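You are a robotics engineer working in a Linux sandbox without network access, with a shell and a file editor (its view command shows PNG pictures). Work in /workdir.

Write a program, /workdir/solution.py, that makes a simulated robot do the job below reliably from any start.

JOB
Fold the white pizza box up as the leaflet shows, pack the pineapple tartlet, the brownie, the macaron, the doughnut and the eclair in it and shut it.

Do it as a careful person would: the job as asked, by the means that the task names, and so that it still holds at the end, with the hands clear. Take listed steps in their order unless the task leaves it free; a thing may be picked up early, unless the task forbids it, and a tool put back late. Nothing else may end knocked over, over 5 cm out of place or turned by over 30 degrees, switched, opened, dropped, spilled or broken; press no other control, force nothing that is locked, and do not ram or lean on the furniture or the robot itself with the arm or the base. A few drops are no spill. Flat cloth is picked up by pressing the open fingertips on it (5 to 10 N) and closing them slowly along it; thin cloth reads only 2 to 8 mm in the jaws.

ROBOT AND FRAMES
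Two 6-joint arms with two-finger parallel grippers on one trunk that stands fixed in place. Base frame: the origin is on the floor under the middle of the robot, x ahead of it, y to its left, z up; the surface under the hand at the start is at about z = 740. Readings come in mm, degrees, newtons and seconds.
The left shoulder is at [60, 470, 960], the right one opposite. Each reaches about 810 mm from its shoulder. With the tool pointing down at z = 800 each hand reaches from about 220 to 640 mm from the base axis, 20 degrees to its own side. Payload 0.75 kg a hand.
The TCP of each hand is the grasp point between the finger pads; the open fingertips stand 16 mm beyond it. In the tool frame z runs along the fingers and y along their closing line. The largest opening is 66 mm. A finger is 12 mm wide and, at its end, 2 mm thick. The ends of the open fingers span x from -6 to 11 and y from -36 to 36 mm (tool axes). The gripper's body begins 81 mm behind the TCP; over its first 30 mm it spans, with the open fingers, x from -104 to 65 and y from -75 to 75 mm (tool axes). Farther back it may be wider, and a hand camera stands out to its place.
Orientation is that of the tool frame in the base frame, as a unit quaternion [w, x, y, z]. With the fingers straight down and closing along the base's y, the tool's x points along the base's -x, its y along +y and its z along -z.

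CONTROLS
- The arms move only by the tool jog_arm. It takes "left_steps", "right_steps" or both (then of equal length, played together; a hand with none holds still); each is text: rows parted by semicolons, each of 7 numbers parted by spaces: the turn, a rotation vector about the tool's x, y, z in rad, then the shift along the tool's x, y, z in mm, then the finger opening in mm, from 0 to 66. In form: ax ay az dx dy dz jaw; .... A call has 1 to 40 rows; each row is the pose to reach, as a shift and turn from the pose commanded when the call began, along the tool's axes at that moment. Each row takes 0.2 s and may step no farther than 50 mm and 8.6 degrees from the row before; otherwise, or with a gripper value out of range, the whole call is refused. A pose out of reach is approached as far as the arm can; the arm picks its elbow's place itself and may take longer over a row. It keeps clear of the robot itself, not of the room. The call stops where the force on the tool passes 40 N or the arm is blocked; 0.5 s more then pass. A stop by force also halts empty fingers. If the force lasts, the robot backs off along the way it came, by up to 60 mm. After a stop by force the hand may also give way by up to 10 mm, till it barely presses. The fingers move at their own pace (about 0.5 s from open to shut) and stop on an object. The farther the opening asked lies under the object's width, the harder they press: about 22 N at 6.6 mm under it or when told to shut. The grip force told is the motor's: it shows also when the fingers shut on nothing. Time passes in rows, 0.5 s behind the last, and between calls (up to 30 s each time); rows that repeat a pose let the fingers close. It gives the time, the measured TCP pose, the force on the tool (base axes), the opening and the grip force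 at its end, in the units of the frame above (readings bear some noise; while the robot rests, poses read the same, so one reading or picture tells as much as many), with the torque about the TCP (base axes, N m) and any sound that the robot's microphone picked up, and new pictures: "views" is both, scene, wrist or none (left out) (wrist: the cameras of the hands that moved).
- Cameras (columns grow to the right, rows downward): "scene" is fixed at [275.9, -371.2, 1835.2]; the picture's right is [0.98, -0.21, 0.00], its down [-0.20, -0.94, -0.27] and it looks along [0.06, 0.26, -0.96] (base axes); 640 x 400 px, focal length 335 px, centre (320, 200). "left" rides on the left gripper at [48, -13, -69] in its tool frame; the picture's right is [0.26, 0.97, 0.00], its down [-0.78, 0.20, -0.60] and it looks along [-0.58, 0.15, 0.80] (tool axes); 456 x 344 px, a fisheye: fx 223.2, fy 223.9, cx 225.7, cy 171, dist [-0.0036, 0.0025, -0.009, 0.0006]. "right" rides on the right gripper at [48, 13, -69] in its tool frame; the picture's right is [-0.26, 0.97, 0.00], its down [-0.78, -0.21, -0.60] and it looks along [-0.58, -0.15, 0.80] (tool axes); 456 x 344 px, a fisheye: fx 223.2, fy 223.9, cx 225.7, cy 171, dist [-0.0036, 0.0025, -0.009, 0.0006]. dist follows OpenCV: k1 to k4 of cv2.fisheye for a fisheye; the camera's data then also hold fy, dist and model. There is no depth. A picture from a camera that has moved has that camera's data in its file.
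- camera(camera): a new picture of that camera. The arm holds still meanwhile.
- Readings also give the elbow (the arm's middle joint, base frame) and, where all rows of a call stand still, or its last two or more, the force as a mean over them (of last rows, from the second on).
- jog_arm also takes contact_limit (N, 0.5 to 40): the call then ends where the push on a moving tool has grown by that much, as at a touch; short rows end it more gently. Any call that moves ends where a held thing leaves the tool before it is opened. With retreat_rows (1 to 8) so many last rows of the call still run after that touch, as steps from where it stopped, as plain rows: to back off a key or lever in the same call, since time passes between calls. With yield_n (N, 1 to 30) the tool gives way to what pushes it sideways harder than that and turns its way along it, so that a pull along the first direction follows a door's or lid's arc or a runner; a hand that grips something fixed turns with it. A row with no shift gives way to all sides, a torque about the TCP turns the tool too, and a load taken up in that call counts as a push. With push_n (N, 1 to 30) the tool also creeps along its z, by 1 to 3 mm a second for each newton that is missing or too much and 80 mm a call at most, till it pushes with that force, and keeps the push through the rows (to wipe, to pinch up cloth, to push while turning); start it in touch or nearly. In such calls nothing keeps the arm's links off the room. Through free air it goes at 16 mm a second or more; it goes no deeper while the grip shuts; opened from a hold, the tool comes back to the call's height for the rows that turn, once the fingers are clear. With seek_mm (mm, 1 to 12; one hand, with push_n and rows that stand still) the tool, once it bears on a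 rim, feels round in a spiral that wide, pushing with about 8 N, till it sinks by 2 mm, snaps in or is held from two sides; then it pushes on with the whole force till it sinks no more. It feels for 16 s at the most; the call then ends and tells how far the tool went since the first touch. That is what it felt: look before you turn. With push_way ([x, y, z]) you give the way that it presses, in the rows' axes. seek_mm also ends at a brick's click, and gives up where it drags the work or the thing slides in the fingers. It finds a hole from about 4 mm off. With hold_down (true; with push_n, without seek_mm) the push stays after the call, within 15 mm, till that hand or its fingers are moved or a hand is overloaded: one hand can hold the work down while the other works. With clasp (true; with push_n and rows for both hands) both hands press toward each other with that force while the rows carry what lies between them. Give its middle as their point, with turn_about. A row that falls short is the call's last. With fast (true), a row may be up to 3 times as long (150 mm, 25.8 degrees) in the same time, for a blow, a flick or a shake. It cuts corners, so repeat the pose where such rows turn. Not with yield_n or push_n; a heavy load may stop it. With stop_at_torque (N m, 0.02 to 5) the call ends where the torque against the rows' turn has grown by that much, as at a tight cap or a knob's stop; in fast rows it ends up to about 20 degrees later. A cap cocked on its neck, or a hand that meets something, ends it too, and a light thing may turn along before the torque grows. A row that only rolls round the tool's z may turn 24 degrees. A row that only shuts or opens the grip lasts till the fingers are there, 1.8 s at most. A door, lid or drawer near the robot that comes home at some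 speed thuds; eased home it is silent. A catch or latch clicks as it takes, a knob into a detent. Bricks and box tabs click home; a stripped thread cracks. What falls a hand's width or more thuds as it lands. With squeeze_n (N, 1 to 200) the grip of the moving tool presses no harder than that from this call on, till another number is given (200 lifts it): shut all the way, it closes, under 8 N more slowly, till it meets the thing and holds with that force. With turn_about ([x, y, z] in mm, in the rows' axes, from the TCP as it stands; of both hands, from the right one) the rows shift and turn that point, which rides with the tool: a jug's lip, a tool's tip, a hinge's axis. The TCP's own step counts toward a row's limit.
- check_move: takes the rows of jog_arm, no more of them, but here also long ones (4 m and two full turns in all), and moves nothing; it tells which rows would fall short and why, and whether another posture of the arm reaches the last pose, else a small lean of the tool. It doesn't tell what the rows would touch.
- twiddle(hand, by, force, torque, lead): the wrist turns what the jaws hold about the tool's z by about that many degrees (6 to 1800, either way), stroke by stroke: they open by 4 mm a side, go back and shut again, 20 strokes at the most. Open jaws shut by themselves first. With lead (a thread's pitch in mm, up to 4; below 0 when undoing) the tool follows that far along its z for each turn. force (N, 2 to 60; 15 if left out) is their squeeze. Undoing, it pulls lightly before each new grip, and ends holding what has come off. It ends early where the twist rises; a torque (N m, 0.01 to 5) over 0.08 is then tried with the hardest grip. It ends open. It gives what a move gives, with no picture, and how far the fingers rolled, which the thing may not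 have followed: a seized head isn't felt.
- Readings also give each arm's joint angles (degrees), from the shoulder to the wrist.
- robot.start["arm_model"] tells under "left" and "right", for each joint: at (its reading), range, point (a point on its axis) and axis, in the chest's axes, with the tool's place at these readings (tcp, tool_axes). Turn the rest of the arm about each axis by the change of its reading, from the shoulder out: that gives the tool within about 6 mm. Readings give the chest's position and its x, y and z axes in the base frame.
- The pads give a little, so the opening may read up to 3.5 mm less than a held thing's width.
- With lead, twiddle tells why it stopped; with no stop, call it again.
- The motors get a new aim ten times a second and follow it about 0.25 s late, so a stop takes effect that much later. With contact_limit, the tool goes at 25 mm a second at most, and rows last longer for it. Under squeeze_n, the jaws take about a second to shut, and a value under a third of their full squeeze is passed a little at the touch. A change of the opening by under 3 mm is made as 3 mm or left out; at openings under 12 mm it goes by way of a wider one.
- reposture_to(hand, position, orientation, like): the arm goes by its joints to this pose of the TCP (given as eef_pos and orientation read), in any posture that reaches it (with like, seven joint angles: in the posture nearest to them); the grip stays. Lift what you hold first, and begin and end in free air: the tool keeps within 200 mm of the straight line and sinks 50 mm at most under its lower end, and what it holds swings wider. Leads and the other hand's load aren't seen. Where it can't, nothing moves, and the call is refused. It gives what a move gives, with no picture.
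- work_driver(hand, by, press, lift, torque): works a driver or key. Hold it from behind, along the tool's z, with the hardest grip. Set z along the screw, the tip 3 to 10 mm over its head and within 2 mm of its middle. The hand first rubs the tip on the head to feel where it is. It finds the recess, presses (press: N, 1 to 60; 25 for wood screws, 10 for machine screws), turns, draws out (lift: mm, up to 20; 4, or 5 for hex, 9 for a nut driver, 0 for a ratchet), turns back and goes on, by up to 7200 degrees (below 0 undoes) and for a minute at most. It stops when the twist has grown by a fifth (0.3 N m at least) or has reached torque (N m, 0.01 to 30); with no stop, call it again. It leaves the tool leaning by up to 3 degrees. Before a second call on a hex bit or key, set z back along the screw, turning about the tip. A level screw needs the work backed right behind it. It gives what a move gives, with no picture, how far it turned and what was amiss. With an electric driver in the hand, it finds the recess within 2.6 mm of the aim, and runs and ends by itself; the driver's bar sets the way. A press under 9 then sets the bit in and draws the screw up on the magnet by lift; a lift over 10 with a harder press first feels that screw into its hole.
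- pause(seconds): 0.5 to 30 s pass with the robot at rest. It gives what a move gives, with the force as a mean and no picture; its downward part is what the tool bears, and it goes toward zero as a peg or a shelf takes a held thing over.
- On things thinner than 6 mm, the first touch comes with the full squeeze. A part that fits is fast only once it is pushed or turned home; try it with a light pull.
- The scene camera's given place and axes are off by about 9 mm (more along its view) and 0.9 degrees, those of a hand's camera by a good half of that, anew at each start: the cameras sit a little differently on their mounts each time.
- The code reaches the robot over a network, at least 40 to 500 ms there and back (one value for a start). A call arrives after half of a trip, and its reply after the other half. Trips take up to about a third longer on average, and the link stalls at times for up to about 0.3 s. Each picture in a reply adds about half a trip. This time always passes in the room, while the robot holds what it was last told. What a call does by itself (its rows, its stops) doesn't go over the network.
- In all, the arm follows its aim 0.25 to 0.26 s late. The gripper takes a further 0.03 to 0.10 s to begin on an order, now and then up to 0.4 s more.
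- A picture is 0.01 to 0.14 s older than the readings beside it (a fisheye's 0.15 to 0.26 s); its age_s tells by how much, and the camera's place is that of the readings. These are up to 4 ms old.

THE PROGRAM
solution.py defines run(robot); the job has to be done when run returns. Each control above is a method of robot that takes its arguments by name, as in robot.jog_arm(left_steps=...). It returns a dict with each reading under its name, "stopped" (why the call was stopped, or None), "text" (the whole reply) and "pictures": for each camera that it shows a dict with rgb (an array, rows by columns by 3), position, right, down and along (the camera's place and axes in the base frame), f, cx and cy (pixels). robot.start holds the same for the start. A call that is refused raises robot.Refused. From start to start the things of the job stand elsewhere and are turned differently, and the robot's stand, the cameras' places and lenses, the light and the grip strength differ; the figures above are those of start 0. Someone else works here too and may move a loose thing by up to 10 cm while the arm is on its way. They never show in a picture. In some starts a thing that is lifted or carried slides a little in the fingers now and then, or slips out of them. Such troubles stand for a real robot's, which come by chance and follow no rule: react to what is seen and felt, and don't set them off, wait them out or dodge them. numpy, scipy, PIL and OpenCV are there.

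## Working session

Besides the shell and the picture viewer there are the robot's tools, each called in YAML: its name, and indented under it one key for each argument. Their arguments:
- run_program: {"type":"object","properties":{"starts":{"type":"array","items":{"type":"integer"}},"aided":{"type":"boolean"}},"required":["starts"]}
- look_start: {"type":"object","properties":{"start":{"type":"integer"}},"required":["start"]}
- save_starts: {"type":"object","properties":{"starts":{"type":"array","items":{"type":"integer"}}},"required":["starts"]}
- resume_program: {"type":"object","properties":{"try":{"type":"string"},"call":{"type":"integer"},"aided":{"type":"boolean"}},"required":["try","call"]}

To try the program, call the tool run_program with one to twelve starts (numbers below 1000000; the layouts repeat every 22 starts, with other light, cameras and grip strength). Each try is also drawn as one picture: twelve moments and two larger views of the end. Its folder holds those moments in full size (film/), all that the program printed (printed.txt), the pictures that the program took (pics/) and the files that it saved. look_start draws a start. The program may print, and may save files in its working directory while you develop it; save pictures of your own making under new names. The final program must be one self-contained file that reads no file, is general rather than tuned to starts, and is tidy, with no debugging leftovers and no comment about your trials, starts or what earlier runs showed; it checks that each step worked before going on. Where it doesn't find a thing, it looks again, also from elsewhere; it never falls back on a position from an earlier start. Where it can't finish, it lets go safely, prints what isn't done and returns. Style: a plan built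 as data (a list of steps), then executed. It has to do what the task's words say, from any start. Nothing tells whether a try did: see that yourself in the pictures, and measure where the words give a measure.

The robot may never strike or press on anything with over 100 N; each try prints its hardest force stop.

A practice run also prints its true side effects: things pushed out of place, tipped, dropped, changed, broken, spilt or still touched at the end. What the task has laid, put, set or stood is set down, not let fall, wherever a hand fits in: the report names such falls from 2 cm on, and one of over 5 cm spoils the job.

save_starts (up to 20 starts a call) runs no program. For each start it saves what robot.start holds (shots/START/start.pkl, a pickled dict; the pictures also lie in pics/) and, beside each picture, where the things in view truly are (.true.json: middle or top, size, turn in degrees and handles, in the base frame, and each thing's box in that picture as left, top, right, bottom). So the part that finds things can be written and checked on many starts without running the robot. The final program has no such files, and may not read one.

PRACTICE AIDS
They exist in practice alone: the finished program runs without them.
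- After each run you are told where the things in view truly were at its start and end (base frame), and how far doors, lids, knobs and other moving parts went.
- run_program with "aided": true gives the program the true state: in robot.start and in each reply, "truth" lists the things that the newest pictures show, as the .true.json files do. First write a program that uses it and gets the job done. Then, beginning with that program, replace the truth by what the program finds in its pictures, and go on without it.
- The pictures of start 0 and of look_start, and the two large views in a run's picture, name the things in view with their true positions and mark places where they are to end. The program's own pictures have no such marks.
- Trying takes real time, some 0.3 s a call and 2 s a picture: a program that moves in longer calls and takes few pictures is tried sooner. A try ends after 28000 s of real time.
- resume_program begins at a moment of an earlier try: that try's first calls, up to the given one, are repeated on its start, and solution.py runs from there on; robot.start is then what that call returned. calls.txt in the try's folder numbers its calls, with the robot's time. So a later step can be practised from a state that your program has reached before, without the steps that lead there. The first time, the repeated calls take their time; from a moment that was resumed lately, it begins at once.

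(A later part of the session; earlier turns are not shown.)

View /workdir/v/a.png

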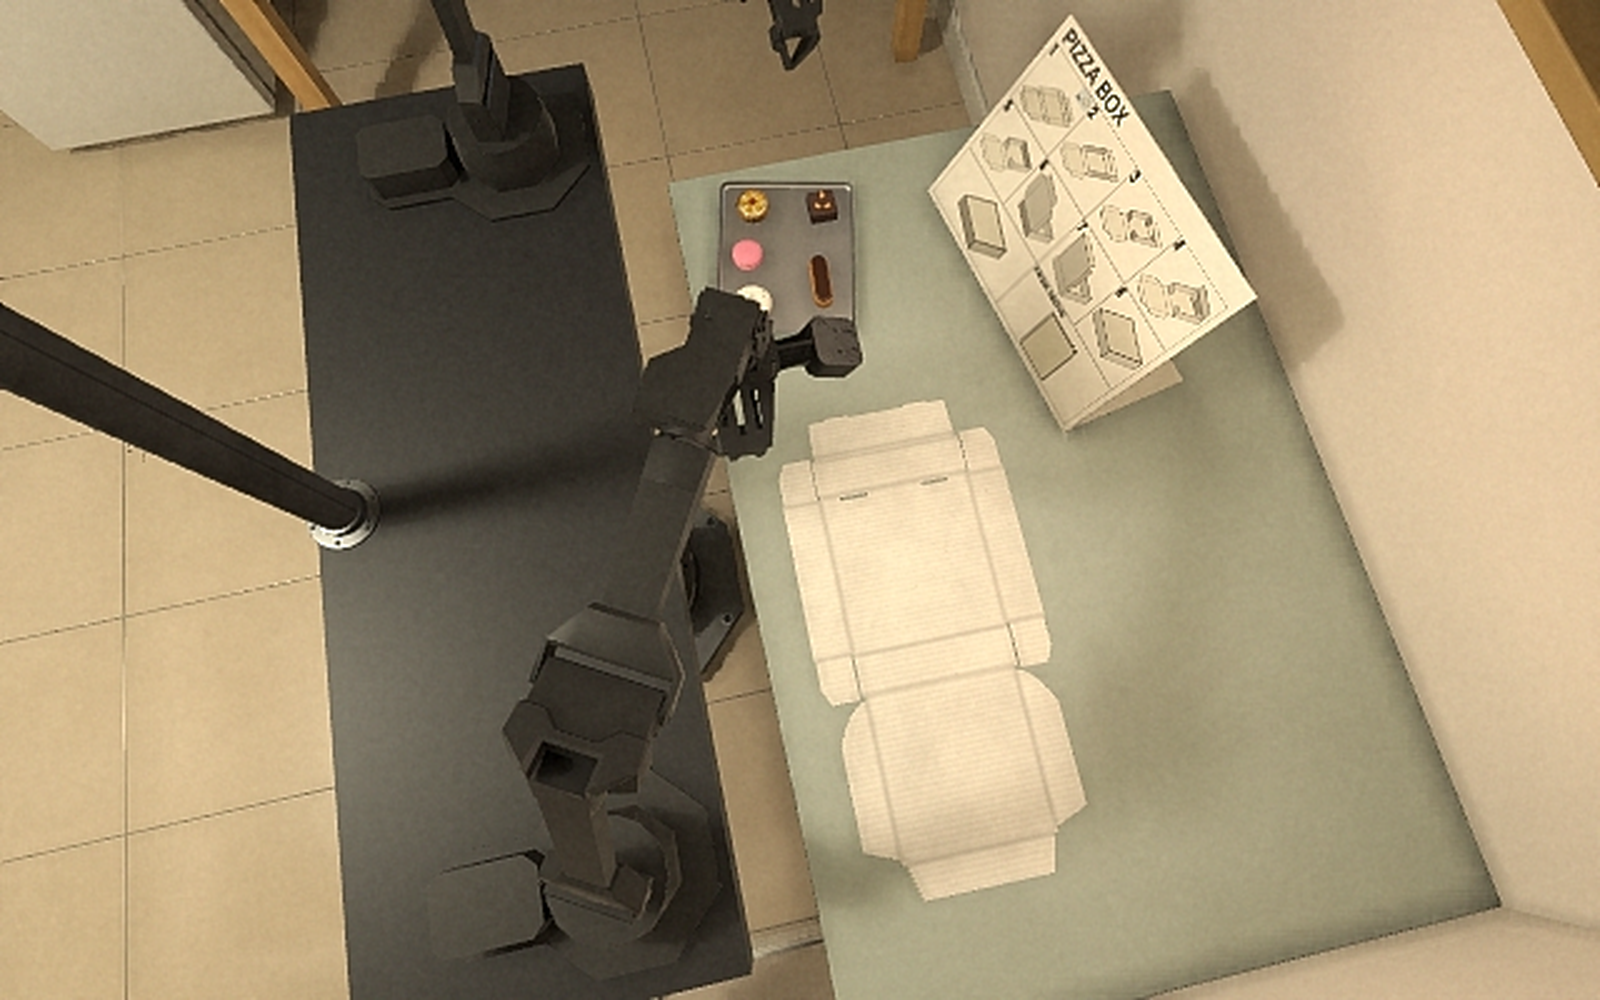

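View /workdir/v/m0.png

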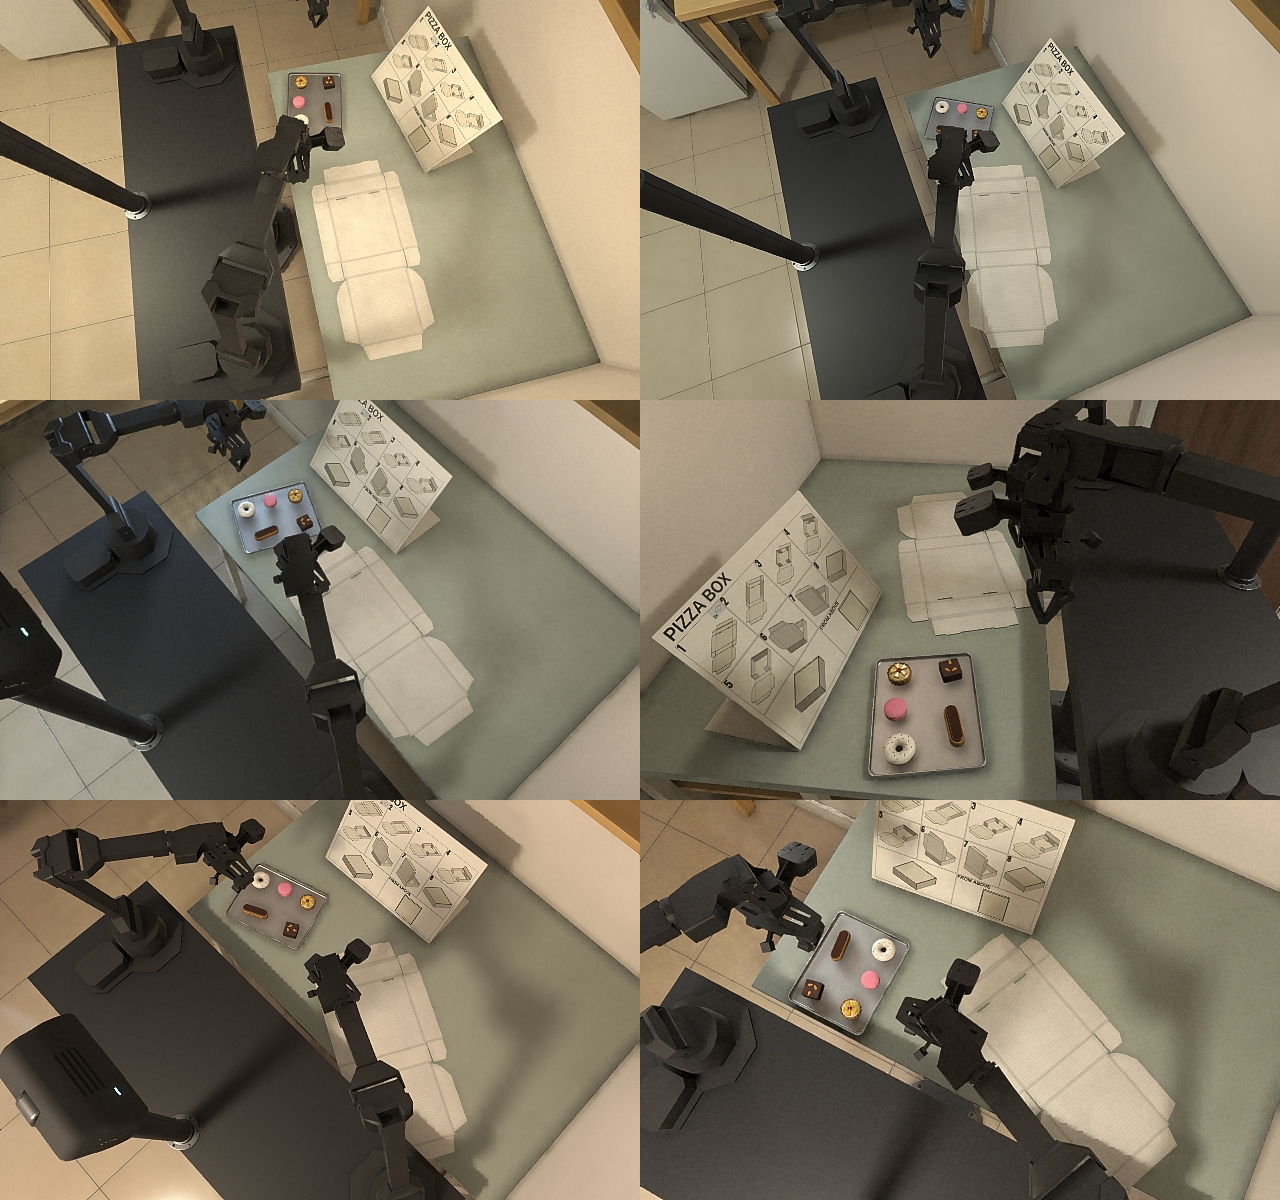

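View /workdir/v/m1.png

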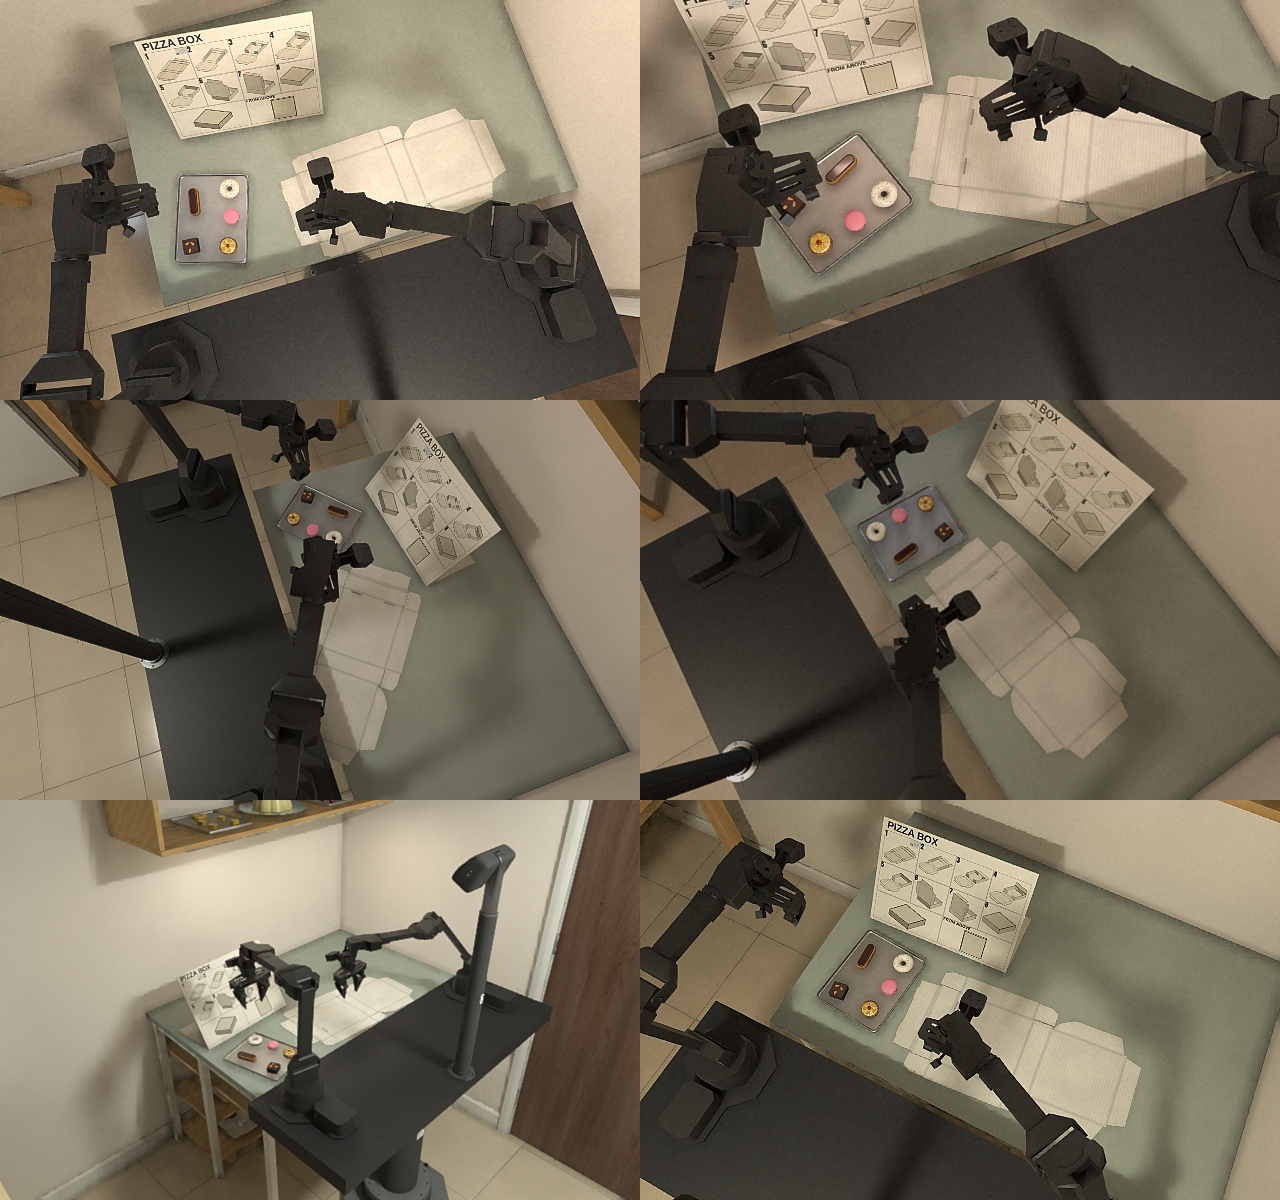

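View /workdir/v/m2.png

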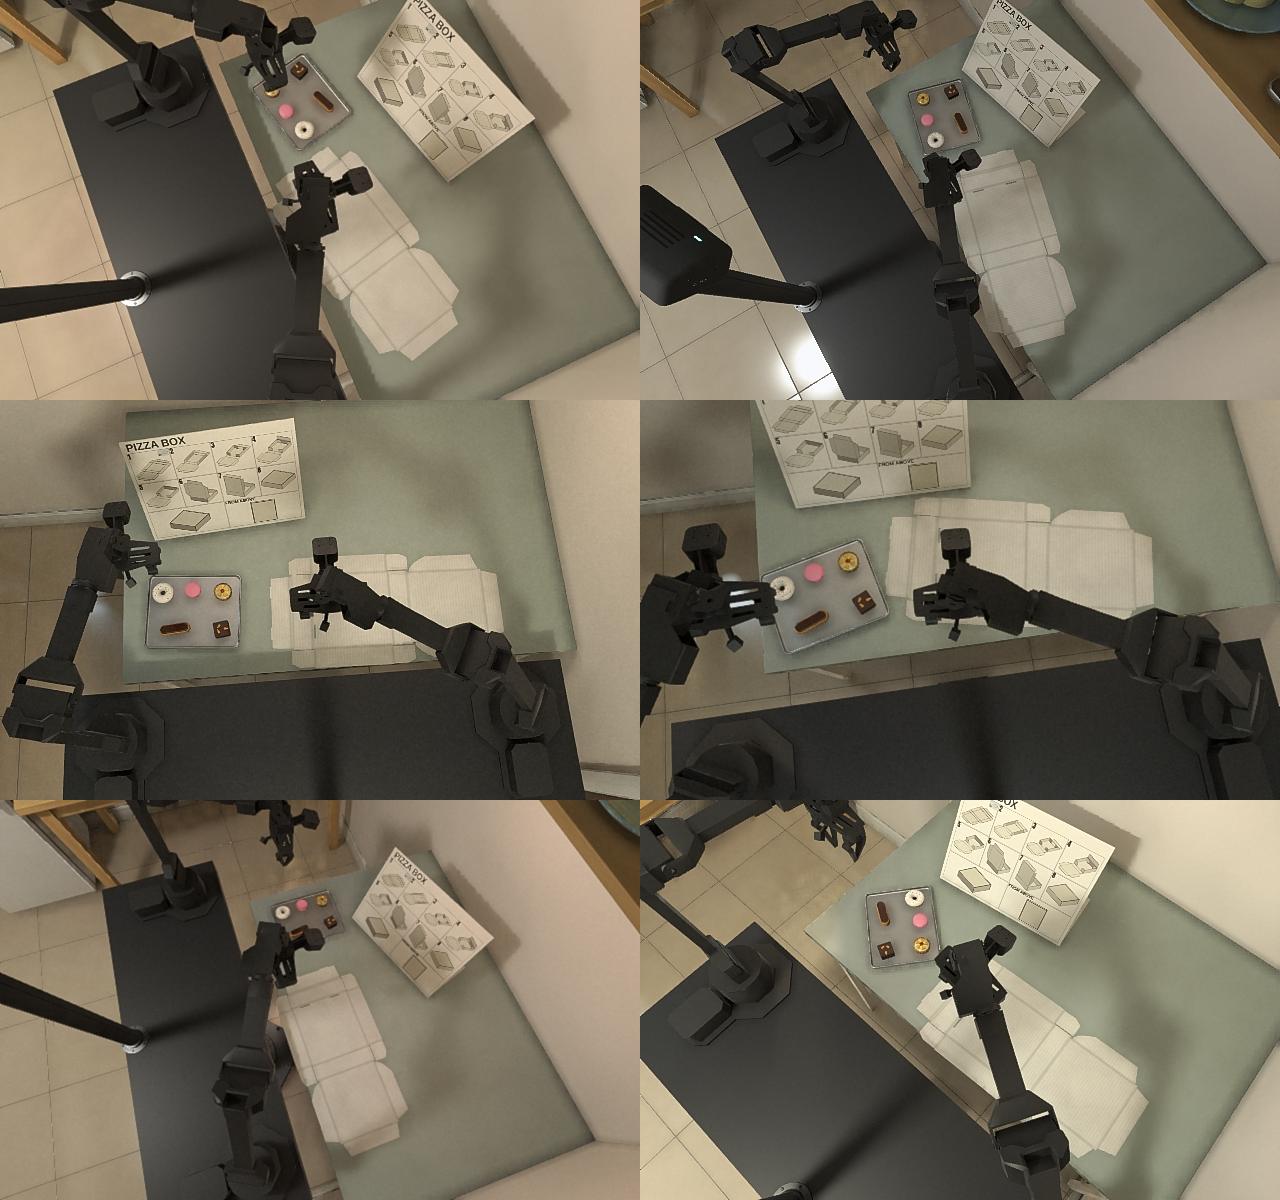

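View /workdir/v/m3.png

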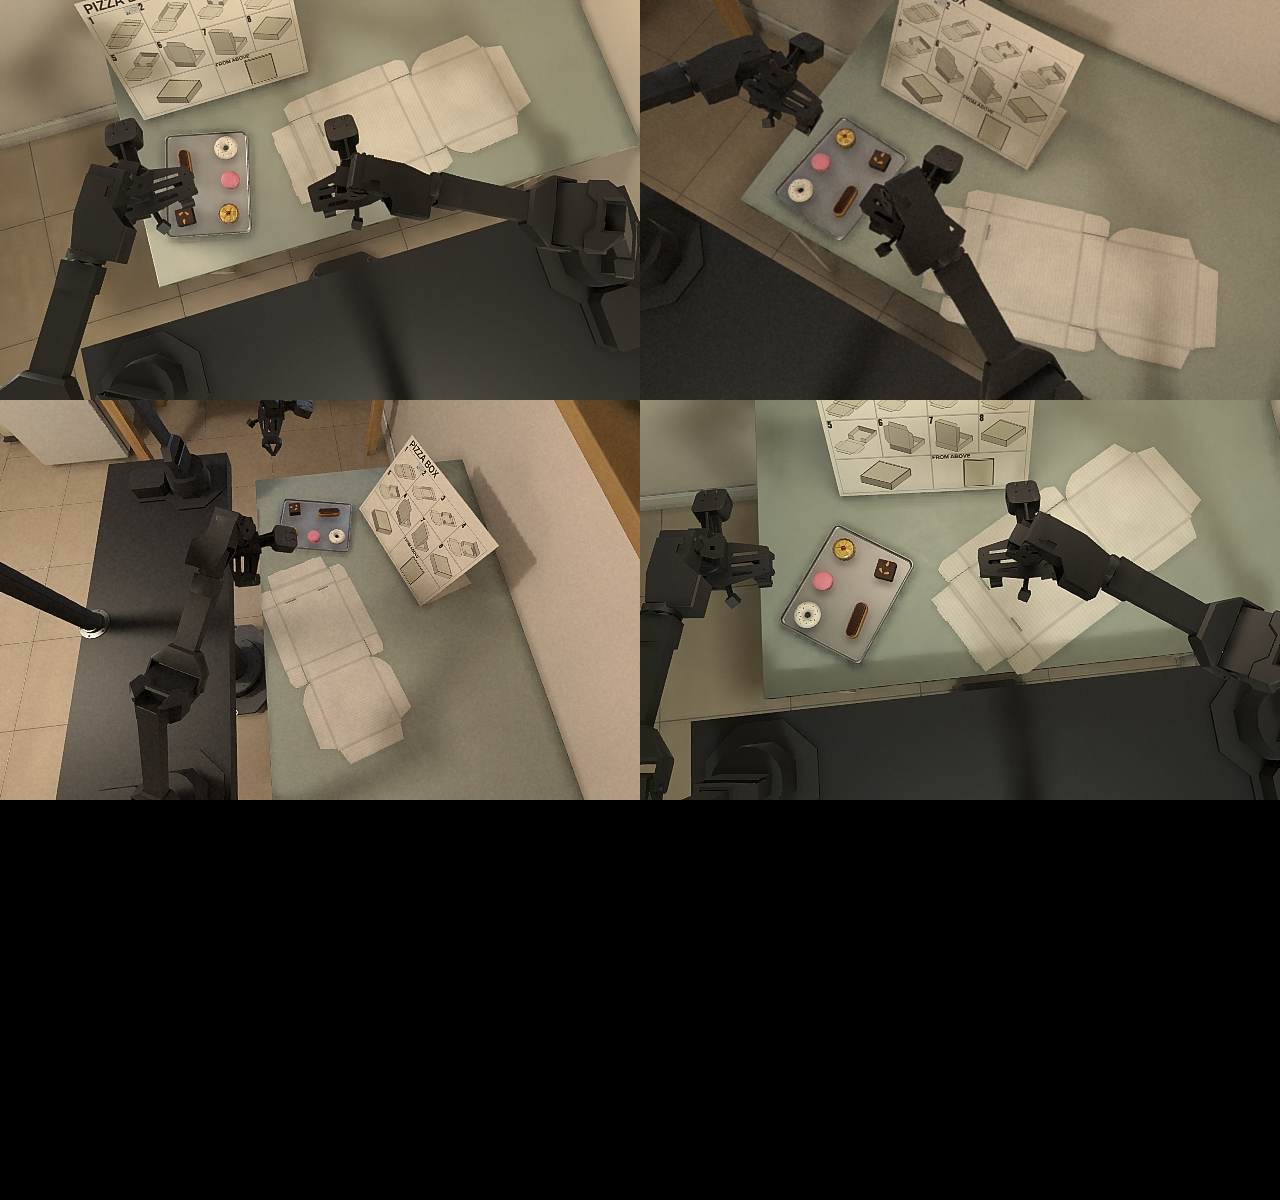

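```bash
cd /workdir && python3 - <<E
import json,pickle,numpy as np
for i in (14,19):
    for c in ['scene','left','right']:
        for t in json.load(open(f'/workdir/shots/{i}/pics/000_{c}.true.json'))['things']:
            if t['name']=='leaflet': print(i,c,t)
names={}
for i in range(22):
    for c in ['scene','left','right']:
        for t in json.load(open(f'/workdir/shots/{i}/pics/000_{c}.true.json'))['things']:
            names.setdefault(t['name'],[]).append((i,t))
for n,v in names.items(): print(n,len(v), v[0] if 'box' in n and n not in [t['name'] for t in json.load(open('/workdir/shots/0/pics/000_scene.true.json'))['things']] else '')
for i in range(22):
    d=pickle.load(open(f'shots/{i}/start.pkl','rb'))
    s=d['pictures']['scene']
    print(i,d['left_eef_pos'],d['right_eef_pos'],d['chest position'],s['position'],s['along'],s['f'],s['rgb'].shape,d['pictures']['left']['f'], d['arm_model']['left']['point'][1])
E
```

```text
14 scene {'name': 'leaflet', 'centre': [710.0, 214.0, 873.0], 'size': [420.0, 193.0, 265.0], 'yaw': -85.0, 'tilt': 0, 'foot_top_z': [740.0, 1005.0], 'box': [119, 18, 305, 141]}
14 left {'name': 'leaflet', 'centre': [710.0, 214.0, 873.0], 'size': [420.0, 193.0, 265.0], 'yaw': -85.0, 'tilt': 0, 'foot_top_z': [740.0, 1005.0], 'box': [34, 118, 217, 330]}
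14 right {'name': 'leaflet', 'centre': [710.0, 214.0, 873.0], 'size': [420.0, 193.0, 265.0], 'yaw': -85.0, 'tilt': 0, 'foot_top_z': [740.0, 1005.0], 'box': [263, 188, 386, 321]}
19 scene {'name': 'leaflet', 'centre': [752.0, 117.0, 873.0], 'size': [420.0, 193.0, 265.0], 'yaw': -94.0, 'tilt': 0, 'foot_top_z': [740.0, 1005.0], 'box': [241, 0, 444, 170]}
19 left {'name': 'leaflet', 'centre': [752.0, 117.0, 873.0], 'size': [420.0, 193.0, 265.0], 'yaw': -94.0, 'tilt': 0, 'foot_top_z': [740.0, 1005.0], 'box': [-13, 168, 201, 354]}
19 right {'name': 'leaflet', 'centre': [752.0, 117.0, 873.0], 'size': [420.0, 193.0, 265.0], 'yaw': -94.0, 'tilt': 0, 'foot_top_z': [740.0, 1005.0], 'box': [235, 203, 401, 340]}
white pizza box 66 
pineapple tartlet 66 
white pizza box inside 66 
brownie 66 
macaron 66 
doughnut 66 
eclair 66 
white pizza box right front ear 66 
baking tray 60 
white pizza box right side 66 
white pizza box front wall 66 
white pizza box wall top 66 
white pizza box inner wall 66 
white pizza box right back ear 54 
white pizza box left front ear 42 
white pizza box back wall 54 
white pizza box left side 42 (1, {'name': 'white pizza box left side', 'centre': [553.0, -119.0, 741.0], 'moves': 'turns', 'axis': [-0.29, -0.96, 0.0], 'pivot': [529.0, -112.0, 741.0], 'now': 0.0, 'shut_open': [90.0, 0.0], 'box': [387, 191, 410, 248]})
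white pizza box right lid wing 6 (8, {'name': 'white pizza box right lid wing', 'centre': [154.0, -238.0, 741.0], 'handles': [[135.0, -238.0, 741.0]], 'moves': 'turns', 'axis': [0.62, 0.78, 0.0], 'pivot': [172.0, -248.0, 741.0], 'now': 0.0, 'shut_open': [90.0, 0.0]})
leaflet 6 
0 [432.1, 387.9, 1042.8] [284.9, -54.5, 1041.8] [-0.0, -0.1, 959.9] [ 275.9 -371.2 1835.2] [ 0.0567  0.261  -0.9637] 335.3 (400, 640, 3) 223.2 [60.0, 470.0, 0.0]
1 [366.9, 464.5, 1041.6] [290.2, 10.4, 1038.4] [0.0, -0.0, 960.1] [ 181.5 -334.8 1815.1] [ 0.1189  0.3172 -0.9409] 318.9 (400, 640, 3) 223.2 [60.0, 470.0, 0.0]
2 [378.4, 389.4, 1023.3] [289.7, -15.1, 1036.4] [0.1, 0.0, 960.1] [  22.  -392.7 2096.6] [ 0.2518  0.2924 -0.9225] 499.4 (400, 640, 3) 223.2 [60.0, 470.0, 0.0]
3 [268.4, 353.3, 1063.8] [288.1, 24.5, 945.1] [0.1, -0.1, 960.0] [ 343.2  775.2 1443.2] [ 0.0578 -0.7258 -0.6855] 421.3 (400, 640, 3) 223.2 [60.0, 470.0, 0.0]
4 [299.6, 340.1, 1021.7] [287.4, -30.3, 946.1] [-0.0, 0.1, 960.2] [ -12.7 -273.  2212.8] [ 0.2121  0.2085 -0.9548] 533.3 (400, 640, 3) 223.2 [60.0, 470.0, 0.0]
5 [316.1, 319.7, 1051.2] [289.5, 10.2, 977.0] [-0.0, -0.1, 960.1] [ 177.3  -78.6 1861.2] [ 0.2007  0.1042 -0.9741] 487.2 (400, 640, 3) 223.2 [60.0, 470.0, 0.0]
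6 [399.8, 398.1, 1034.4] [289.2, 8.6, 945.7] [-0.1, 0.1, 960.0] [ 178.1   64.6 1876.4] [ 0.1744 -0.0507 -0.9834] 403.4 (400, 640, 3) 223.2 [60.0, 470.0, 0.0]
7 [367.7, 357.6, 1013.4] [352.8, -32.1, 1033.8] [-0.0, -0.0, 960.1] [  73.4  185.2 1823.4] [ 0.2433 -0.0861 -0.9661] 533.5 (400, 640, 3) 223.2 [60.0, 470.0, 0.0]
8 [339.5, 337.4, 1015.3] [288.6, -29.6, 1057.6] [0.2, 0.1, 960.2] [ 199.2 -309.2 1855.5] [ 0.0953  0.2839 -0.9541] 361.7 (400, 640, 3) 223.2 [60.0, 470.0, 0.0]
9 [382.6, 335.4, 975.7] [289.6, -1.1, 946.6] [0.0, 0.0, 959.9] [ 290.9 -135.6 1785.9] [ 0.1194  0.1911 -0.9743] 395.3 (400, 640, 3) 223.2 [60.0, 470.0, 0.0]
10 [385.4, 399.1, 1028.5] [288.9, 12.6, 945.1] [-0.0, 0.1, 960.0] [-887.1 1341.9 2019.6] [ 0.6021 -0.5915 -0.5363] 549.5 (400, 640, 3) 223.2 [60.0, 470.0, 0.0]
11 [370.6, 455.2, 1069.3] [289.1, -10.8, 945.6] [0.0, -0.0, 960.0] [ -39.9 -173.  2092.6] [ 0.3478  0.1751 -0.9211] 549.5 (400, 640, 3) 223.2 [60.0, 470.0, 0.0]
12 [318.3, 313.4, 1003.4] [289.9, -11.3, 995.8] [0.1, -0.2, 959.9] [ 253.1 -133.5 1829.9] [ 0.0657  0.1459 -0.9871] 381.3 (400, 640, 3) 223.2 [60.0, 470.0, 0.0]
13 [341.6, 465.8, 990.4] [285.9, 39.1, 944.1] [-0.0, 0.2, 960.0] [ 129.1 -306.4 2182.7] [ 0.1397  0.2267 -0.9639] 448.9 (400, 640, 3) 223.2 [60.0, 470.0, 0.0]
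14 [416.8, 379.8, 1018.6] [288.2, -33.4, 1075.2] [-0.1, 0.1, 960.0] [  31.9   12.8 2169.4] [ 0.2379 -0.0169 -0.9711] 549.5 (400, 640, 3) 223.2 [60.0, 470.0, 0.0]
15 [309.6, 356.2, 1072.4] [289.4, 14.2, 975.1] [-0.1, -0.1, 959.8] [ 128.7   55.7 1808.1] [ 0.2153 -0.0318 -0.976 ] 486.9 (400, 640, 3) 223.2 [60.0, 470.0, 0.0]
16 [410.2, 374.7, 1014.3] [288.9, -29.6, 1050.9] [-0.0, -0.1, 960.0] [ 283.7 -376.9 1811.3] [ 0.1042  0.2954 -0.9497] 322.2 (400, 640, 3) 223.2 [60.0, 470.0, 0.0]
17 [419.5, 424.6, 1042.9] [353.8, -13.7, 989.5] [0.2, -0.2, 960.0] [ 116.5 -194.9 1789.8] [ 0.2624  0.2281 -0.9376] 403.6 (400, 640, 3) 223.2 [60.0, 470.0, 0.0]
18 [365.4, 304.5, 1047.3] [289.4, -8.9, 1012.5] [-0.1, -0.0, 960.1] [ 173.9   79.5 1819. ] [ 0.1638 -0.0466 -0.9854] 455.2 (400, 640, 3) 223.2 [60.0, 470.0, 0.0]
19 [400.1, 315.6, 990.4] [290.0, -11.7, 1063.1] [-0.2, 0.1, 960.1] [ 113.3 -183.6 1840.5] [ 0.3255  0.1774 -0.9288] 516.2 (400, 640, 3) 223.2 [60.0, 470.0, 0.0]
20 [361.0, 422.8, 1019.3] [290.2, -5.3, 1055.0] [-0.0, 0.0, 960.0] [ 401.5 -377.2 1748.4] [ 0.0462  0.367  -0.9291] 338.4 (400, 640, 3) 223.2 [60.0, 470.0, 0.0]
21 [392.7, 432.5, 985.7] [352.4, -29.8, 992.7] [-0.2, 0.1, 959.8] [ 151.2   90.2 1818.9] [ 0.1981 -0.0207 -0.98  ] 516.8 (400, 640, 3) 223.2 [60.0, 470.0, 0.0]
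```

```bash
cd /workdir && mkdir -p src && cat > solution.py <<'E'
import numpy as np, pickle
from scipy.spatial.transform import Rotation as Rot

def qmat(q): return Rot.from_quat([q[1],q[2],q[3],q[0]]).as_matrix()
def matq(R):
    q=Rot.from_matrix(R).as_quat(); return [q[3],q[0],q[1],q[2]]
DOWN=np.diag([-1.,1,-1])
def rz(a): return Rot.from_euler('z',a,degrees=True).as_matrix()
def ry(a): return Rot.from_euler('y',a,degrees=True).as_matrix()
def rx(a): return Rot.from_euler('x',a,degrees=True).as_matrix()

class Arm:
    def __init__(s,robot,side):
        s.r=robot; s.side=side
        s.p=np.array(robot.start[side+'_eef_pos']); s.R=qmat(robot.start[side+'_orientation']); s.jaw=66
    def go(s,p,R,jaw=None,views='none',step=30,**kw):
        if jaw is not None: s.jaw=jaw
        d=s.R.T@(np.array(p)-s.p); w=Rot.from_matrix(s.R.T@R).as_rotvec()
        n=max(1,int(np.ceil(max(np.linalg.norm(d)/step,np.degrees(np.linalg.norm(w))/7))))
        rows=[list(w*k/n)+list(d*k/n)+[s.jaw] for k in list(range(1,n+1))+[n]]
        txt='; '.join(' '.join('%.4f'%x for x in r) for r in rows)
        o=s.r.jog_arm(**{s.side+'_steps':txt},views=views,**kw)
        s.p=np.array(p,float); s.R=R
        print(s.side,'cmd',np.round(p,1),'got',o[s.side+'_eef_pos'],'rot err',np.round(np.degrees(Rot.from_matrix(qmat(o[s.side+'_orientation'])@R.T).as_rotvec()),2),o['stopped'],o[s.side+'_ft_force'])
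        return o

def run(robot):
    L=Arm(robot,'left'); Rr=Arm(robot,'right')
    print(robot.check_move(left_steps='0 0 0 0 0 -900 66')['text'])
    c=np.array([710,214,873.]); n=rz(5)@np.array([-0.81,0,0.59]); u=rz(5)@np.array([0.59,0,0.81]); v=rz(5)@np.array([0,1.,0])
    R=rz(-10)@ry(-18)@DOWN
    for a,b,dist in [(0,0,260),(150,70,160),(50,70,160),(-50,70,160),(-150,70,160),(-150,-20,160),(-50,-20,160),(50,-20,160),(150,-20,160),(80,-90,170),(-80,-90,170)]:
        cam=c+a*v+b*u+dist*n
        o=L.go(cam-R@np.array([48,-13,-69.]),R,views='wrist')
    print(o['text'])
    print(o.keys())
    o=L.go([400,300,1000],DOWN)
    o=robot.reposture_to(hand='right',position=[400,-200,950],orientation=[0,0,1,0])
    print(o['text'])
    Rr.p=np.array([400,-200,950.]);Rr.R=DOWN
    for p in [(300,-100,900),(300,-350,900),(300,-500,900),(300,50,900)]:
        o=Rr.go(p,DOWN,views='both')
E
```

```text
(no output)
```

run_program:
  starts: [14]

```text
start 14: the program ran to its end; ended at 37 s after 18 calls; force stops 0; side effects: none; picture: runs/003_start14/film.png
truly, at the start (base frame, mm): white pizza box middle [362.0, -108.0, 741.0], turned 179.0 degrees; pineapple tartlet middle [432.0, 231.0, 756.0], turned -4.0 degrees; white pizza box inside top [362.0, -110.0, 743.0], turned 179.0 degrees; brownie middle [330.0, 238.0, 755.0], turned 8.0 degrees; macaron middle [444.0, 312.0, 756.0], turned -4.0 degrees; doughnut middle [441.0, 391.0, 754.0], turned -4.0 degrees; eclair middle [341.0, 361.0, 755.0], turned 4.0 degrees; baking tray middle [388.0, 312.0, 746.0], turned -4.0 degrees; white pizza box right front ear middle [238.0, 28.0, 741.0], turned to -0.0 degrees (shut 90.0, open 0.0); white pizza box right side middle [235.0, -105.0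, 741.0], turned to 0.0 degrees (shut 90.0, open 0.0); white pizza box front wall middle [365.0, 24.0, 741.0], turned to -0.0 degrees (shut 90.0, open 0.0); white pizza box wall top middle [366.0, 53.0, 741.0], turned to -0.0 degrees (shut 90.0, open 0.0); white pizza box inner wall middle [367.0, 82.0, 741.0], turned to 0.0 degrees (shut 90.0, open 0.0); leaflet middle [710.0, 214.0, 873.0], turned -85.0 degrees; white pizza box right back ear middle [232.0, -236.0, 741.0], turned to 0.0 degrees (shut 90.0, open 0.0); white pizza box left front ear middle [492.0, 21.0, 741.0], turned to -0.0 degrees (shut 90.0, open 0.0)
truly, at the end (base frame, mm): white pizza box middle [362.0, -108.0, 741.0], turned 179.0 degrees; pineapple tartlet middle [432.0, 231.0, 756.0], turned -4.0 degrees; white pizza box inside top [362.0, -110.0, 743.0], turned 179.0 degrees; brownie middle [330.0, 238.0, 755.0], turned 8.0 degrees; macaron middle [444.0, 312.0, 756.0], turned -4.0 degrees; doughnut middle [441.0, 391.0, 754.0], turned -4.0 degrees; eclair middle [341.0, 361.0, 755.0], turned 4.0 degrees; white pizza box right front ear middle [238.0, 28.0, 741.0], turned to -0.0 degrees (shut 90.0, open 0.0); white pizza box wall top middle [366.0, 53.0, 741.0], turned to -0.0 degrees (shut 90.0, open 0.0); white pizza box front wall middle [365.0, 24.0, 741.0], turned to -0.0 degrees (shut 90.0, open 0.0); white pizza box inner wall middle [367.0, 82.0, 741.0], turned to 0.0 degrees (shut 90.0, open 0.0); white pizza box right side middle [235.0, -105.0, 741.0], turned to 0.0 degrees (shut 90.0, open 0.0); white pizza box left front ear middle [492.0, 21.0, 741.0], turned to -0.0 degrees (shut 90.0, open 0.0); white pizza box left side middle [489.0, -111.0, 741.0], turned to 0.0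 degrees (shut 90.0, open 0.0); baking tray middle [388.0, 312.0, 746.0], turned -4.0 degrees; white pizza box right back ear middle [232.0, -236.0, 741.0], turned to 0.0 degrees (shut 90.0, open 0.0)
truly, parts that move: white pizza box right front ear turns from 90 (shut) to 0 (open) degrees: -0 at the start, -0 to -0 on the way, -0 at the end; white pizza box right side turns from 90 (shut) to 0 (open) degrees: 0 at the start, 0 to 0 on the way, 0 at the end; white pizza box front wall turns from 90 (shut) to 0 (open) degrees: -0 at the start, -0 to -0 on the way, -0 at the end; white pizza box wall top turns from 90 (shut) to 0 (open) degrees: -0 at the start, -0 to -0 on the way, -0 at the end; white pizza box inner wall turns from 90 (shut) to 0 (open) degrees: 0 at the start, 0 to 0 on the way, 0 at the end; white pizza box right back ear turns from 90 (shut) to 0 (open) degrees: 0 at the start, 0 to 0 on the way, 0 at the end; white pizza box left front ear turns from 90 (shut) to 0 (open) degrees: -0 at the start, -0 to -0 on the way, -0 at the end; white pizza box left side turns from 90 (shut) to 0 (open) degrees: 0 at the start, 0 to 0 on the way, 0 at the end
 -0.11] None [14.5, 4.5, -3.3]
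left cmd [595.1 118.8 849.6] got [566.6, 393.2, 847.5] rot err [-0.06 -0.01  0.12] None [-13.6, 3.3, -1.0]
t: 19.8
left_eef_pos: [566.6, 393.2, 847.5]
left_orientation: [0.156, 0.085, 0.984, -0.014]
left_ft_force: [-13.6, 3.3, -1.0]
left_torque: [-0.07, -0.25, 0.03]
left_width: 66.1
left_finger_force: 0.1
left_joint angles: [8.4, 28.5, 0.0, 93.2, 0.8, 40.3, -2.1]
left_elbow: [253.1, 441.0, 1195.1]
right_eef_pos: [288.3, -33.0, 1074.3]
right_orientation: [-0.003, 0.0, 1.0, -0.005]
right_ft_force: [1.4, 1.4, 0.7]
right_torque: [-0.06, 0.05, 0.02]
right_width: 66.1
right_finger_force: 0.2
right_joint angles: [62.4, 32.1, 0.0, 40.2, 0.1, 108.4, 62.3]
right_elbow: [156.9, -284.1, 1182.9]
left joints allow a turn about the tool's z of: [170.0, -170.0]
chest position: [-0.1, 0.1, 960.0]
chest axes: [[1.0, 0.0, 0.0], [0.0, 1.0, 0.0], [0.0, 0.0, 1.0]]
dict_keys(['stopped', 'text', 't', 'left_eef_pos', 'left_orientation', 'left_ft_force', 'left_torque', 'left_width', 'left_finger_force', 'left_joint angles', 'left_elbow', 'right_eef_pos', 'right_orientation', 'right_ft_force', 'right_torque', 'right_width', 'right_finger_force', 'right_joint angles', 'right_elbow', "left joints allow a turn about the tool's z of", 'chest position', 'chest axes', 'pictures'])
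left cmd [ 400  300 1000] got [373.9, 571.5, 990.8] rot err [-0.92  0.69  0.  ] None [3.0, 0.7, -5.0]
t: 24.9
left_eef_pos: [373.9, 571.7, 991.2]
left_orientation: [-0.006, 0.0, 1.0, -0.008]
left_ft_force: [3.8, -0.4, -4.4]
left_torque: [0.04, -0.24, 0.04]
left_width: 66.1
left_finger_force: 0.1
left_joint angles: [-18.3, -3.3, 0.0, 107.2, 0.6, 77.1, -18.5]
left_elbow: [99.8, 483.0, 1263.0]
right_eef_pos: [399.0, -200.0, 932.5]
right_orientation: [-0.018, -0.001, 1.0, -0.014]
right_ft_force: [11.5, 9.4, -1.0]
right_torque: [-0.19, 0.18, 0.0]
right_width: 66.1
right_finger_force: 0.0
right_joint angles: [38.5, 19.5, 0.0, 88.1, 0.0, 75.0, 38.3]
right_elbow: [182.2, -373.0, 1222.9]
chest position: [-0.1, 0.1, 960.0]
chest axes: [[1.0, 0.0, 0.0], [0.0, 1.0, 0.0], [0.0, 0.0, 1.0]]
right cmd [ 300 -100  900] got [299.7, -103.4, 896.9] rot err [-0.57  0.34  0.23] None [-3.3, -5.6, 2.1]
right cmd [ 300 -350  900] got [298.5, -349.3, 893.1] rot err [-0.8   1.49  0.23] None [9.3, 5.6, -1.6]
right cmd [ 300 -500  900] got [296.4, -499.2, 893.8] rot err [0.11 1.6  0.34] None [4.9, -0.3, -2.4]
right cmd [300  50 900] got [300.2, 47.2, 892.0] rot err [-0.69  0.46  0.23] None [-9.2, -21.2, -2.0]
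```

```bash
cd /workdir; ls runs/003_start14 runs/003_start14/*/; head -c 2500 runs/003_start14/printed.txt; cat runs/003_start14/calls.txt | cut -c1-250
```

```text
runs/003_start14:
calls.txt
film
film.png
pics
printed.txt
solution.py

runs/003_start14/film/:
00_0s.png
01_5s.png
02_12s.png
03_12s.png
04_18s.png
05_23s.png
06_27s.png
07_30s.png
08_32s.png
09_32s.png
10_37s.png
11_37s.png

runs/003_start14/pics/:
000_left.json
000_left.png
000_right.json
000_right.png
000_scene.json
000_scene.png
002_left.json
002_left.png
003_left.json
003_left.png
005_left.json
005_left.png
006_left.json
006_left.png
007_left.json
007_left.png
008_left.json
008_left.png
009_left.json
009_left.png
011_left.json
011_left.png
012_left.json
012_left.png
013_left.json
013_left.png
015_left.json
015_left.png
019_right.json
019_right.png
019_scene.json
019_scene.png
020_right.json
020_right.png
020_scene.json
020_scene.png
021_right.json
021_right.png
021_scene.json
021_scene.png
022_right.json
022_right.png
022_scene.json
022_scene.png
left hand would fall short: row 1 (row 1: joint 5 at its end (1 is at the shoulder); short by 708.0 mm and 0.0 degrees; no clear posture reaches the last pose from here)
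left cmd [568.4 196.8 975.6] got [568.0, 199.2, 975.3] rot err [0.18 0.33 0.27] None [-17.7, 11.4, -4.6]
left cmd [677.2 356.9 973.3] got [676.0, 356.1, 973.2] rot err [-0.03  0.33  0.11] None [-22.5, 4.1, -5.2]
left cmd [685.9 257.3 973.3] got [677.3, 339.8, 973.7] rot err [-0.12  0.22 -0.13] None [-11.6, 2.1, -1.5]
left cmd [694.6 157.7 973.3] got [676.9, 335.4, 973.4] rot err [-0.02  0.21  0.  ] None [-6.4, 0.9, 0.7]
left cmd [703.3  58.  973.3] got [676.8, 332.0, 973.6] rot err [-0.04 -0.01  0.  ] None [0.9, 0.7, 2.9]
left cmd [650.4  53.4 900.4] got [622.8, 327.1, 881.9] rot err [0.45 1.68 0.05] None [19.6, -3.9, -0.3]
left cmd [641.7 153.  900.4] got [614.9, 423.5, 883.4] rot err [ 0.11  1.6  -0.11] None [17.0, -1.5, -1.8]
left cmd [633.  252.7 900.4] got [606.0, 523.7, 884.0] rot err [-0.39  1.42  0.05] None [6.3, -0.1, -4.2]
left cmd [624.3 352.3 900.4] got [596.0, 621.7, 898.8] rot err [-0.5   0.03 -0.07] None [-16.7, -6.4, -2.0]
left cmd [581.2 278.2 849.6] got [553.1, 551.2, 835.3] rot err [-0.62  1.19 -0.11] None [14.5, 4.5, -3.3]
left cmd [595.1 118.8 849.6] got [566.6, 393.2, 847.5] rot err [-0.06 -0.01  0.12] None [-13.6, 3.3, -1.0]
t: 19.8
left_eef_pos: [566.6, 393.2, 847.5]
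left_orientation: [0.156, 0.085, 0.984, -0.014]
left_ft_force: [-13.6, 3.3, -1.0]
left_torque: [-0.07, -0.25, 0.03]
left_width: 66.1
left_finger_force: 0.1
left_joint angles: [8.4, 28.5, 0.0, 93.2, 0.8, 40.3, -2.1]
left_elbow: [253.1, 441.0, 1195.1]
right_eef_pos: [288.3, -33.0, 1074.3]
right_orientation: [-0.003, 0.0, 1.0, -0.005]
right_ft_force: [1.4, 1.4, 0.7]
right_torque: [-0.06, 0.05, 0.02]
right_width: 66.1
right_finger_force: 0.2
right_joint angles: [62.4, 32.1, 0.0, 40.2, 0.1, 108.4, 62.3]
right_elbow: [156.9, -284.1, 1182.9]
left joints allow a turn about the tool's z of: [170.0, -170.0]
chest position: [-0.1, 0.1, 960.0]
chest axes: [[1.0, 0.0, 0.0], [0.0, 1.0, 0.0], [0.0, 0.0, 1.0]]
dict_keys(['stopped', 'text', 't', 'left_eef_pos', 'left_orientation', 'left_ft_force', 'left_torque', 'left_width', 'left_finger_force', 'left_joint angles', 'left_elbow', 'right_eef_pos', 'right_orientation', 'right_ft_force', 'right_torque', 'right_width', 'right_finger_force', 'right_joint angles', 'right_elbow', "left joints allow a turn about the tool's z of", 'chest position', 'chest axes', 'pictures'])
le1 0.1 s check_move
2 2.9 s jog_arm
3 5.3 s jog_arm
4 6.3 s jog_arm
5 7.3 s jog_arm
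6 8.4 s jog_arm
7 10.3 s jog_arm
8 12.1 s jog_arm
9 13.9 s jog_arm
10 15.7 s jog_arm
11 17.6 s jog_arm
12 19.8 s jog_arm
13 23.0 s jog_arm
14 24.9 s reposture_to
15 26.8 s jog_arm
16 29.8 s jog_arm
17 31.9 s jog_arm
18 36.9 s jog_arm
```

View /workdir/runs/003_start14/film.png

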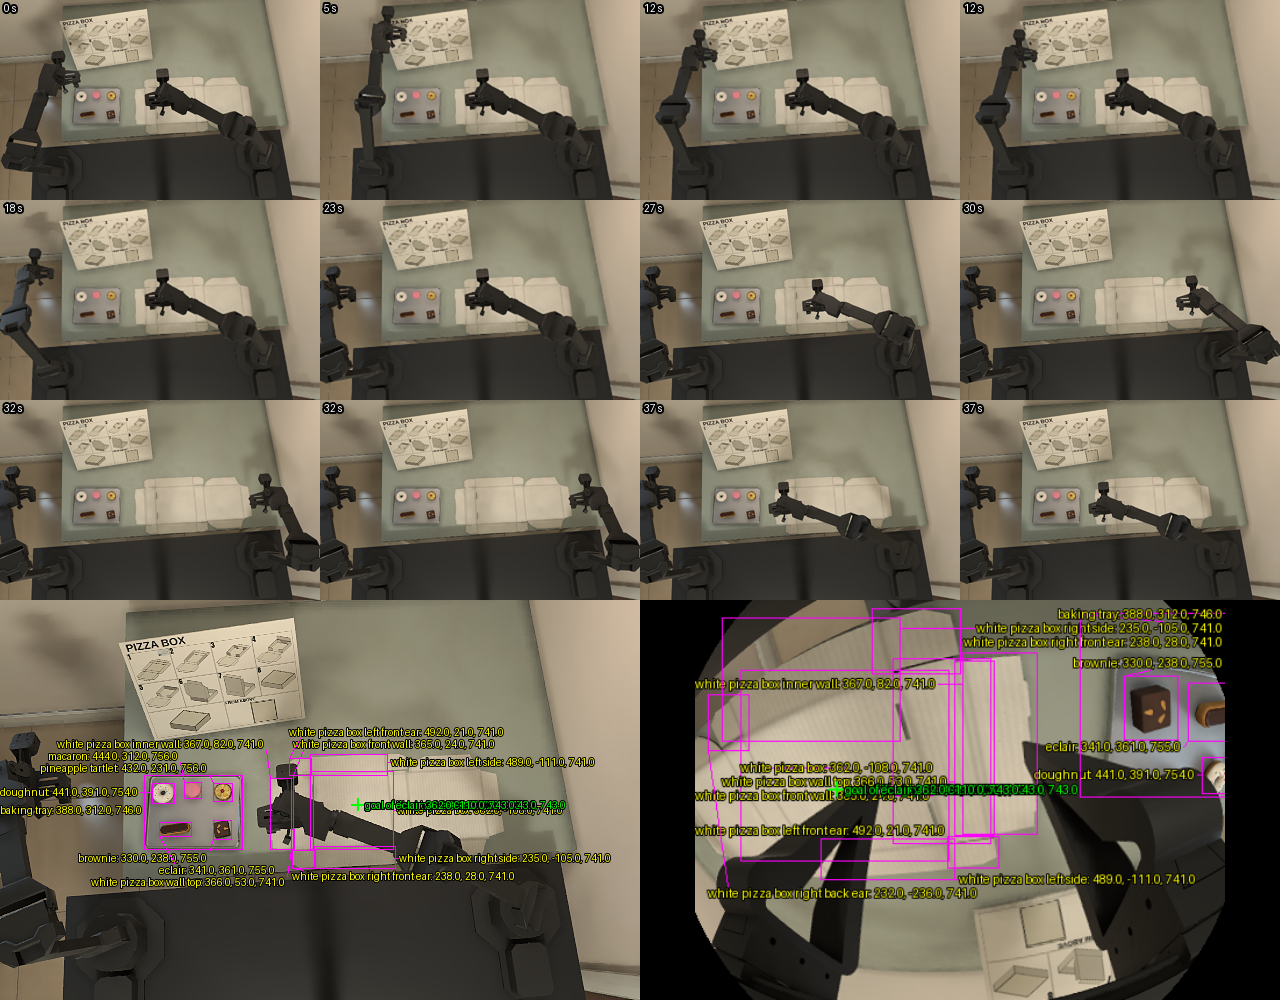

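```bash
cd /workdir && python3 -c "
from PIL import Image
W=Image.new('RGB',(684*2,516*2))
for j,n in enumerate(['002','003','007','008']):
    im=Image.open(f'runs/003_start14/pics/{n}_left.png').rotate(180).resize((684,516),Image.LANCZOS); W.paste(im,(684*(j%2),516*(j//2)))
W.save('v/a.png')"
```

```text
(no output)
```

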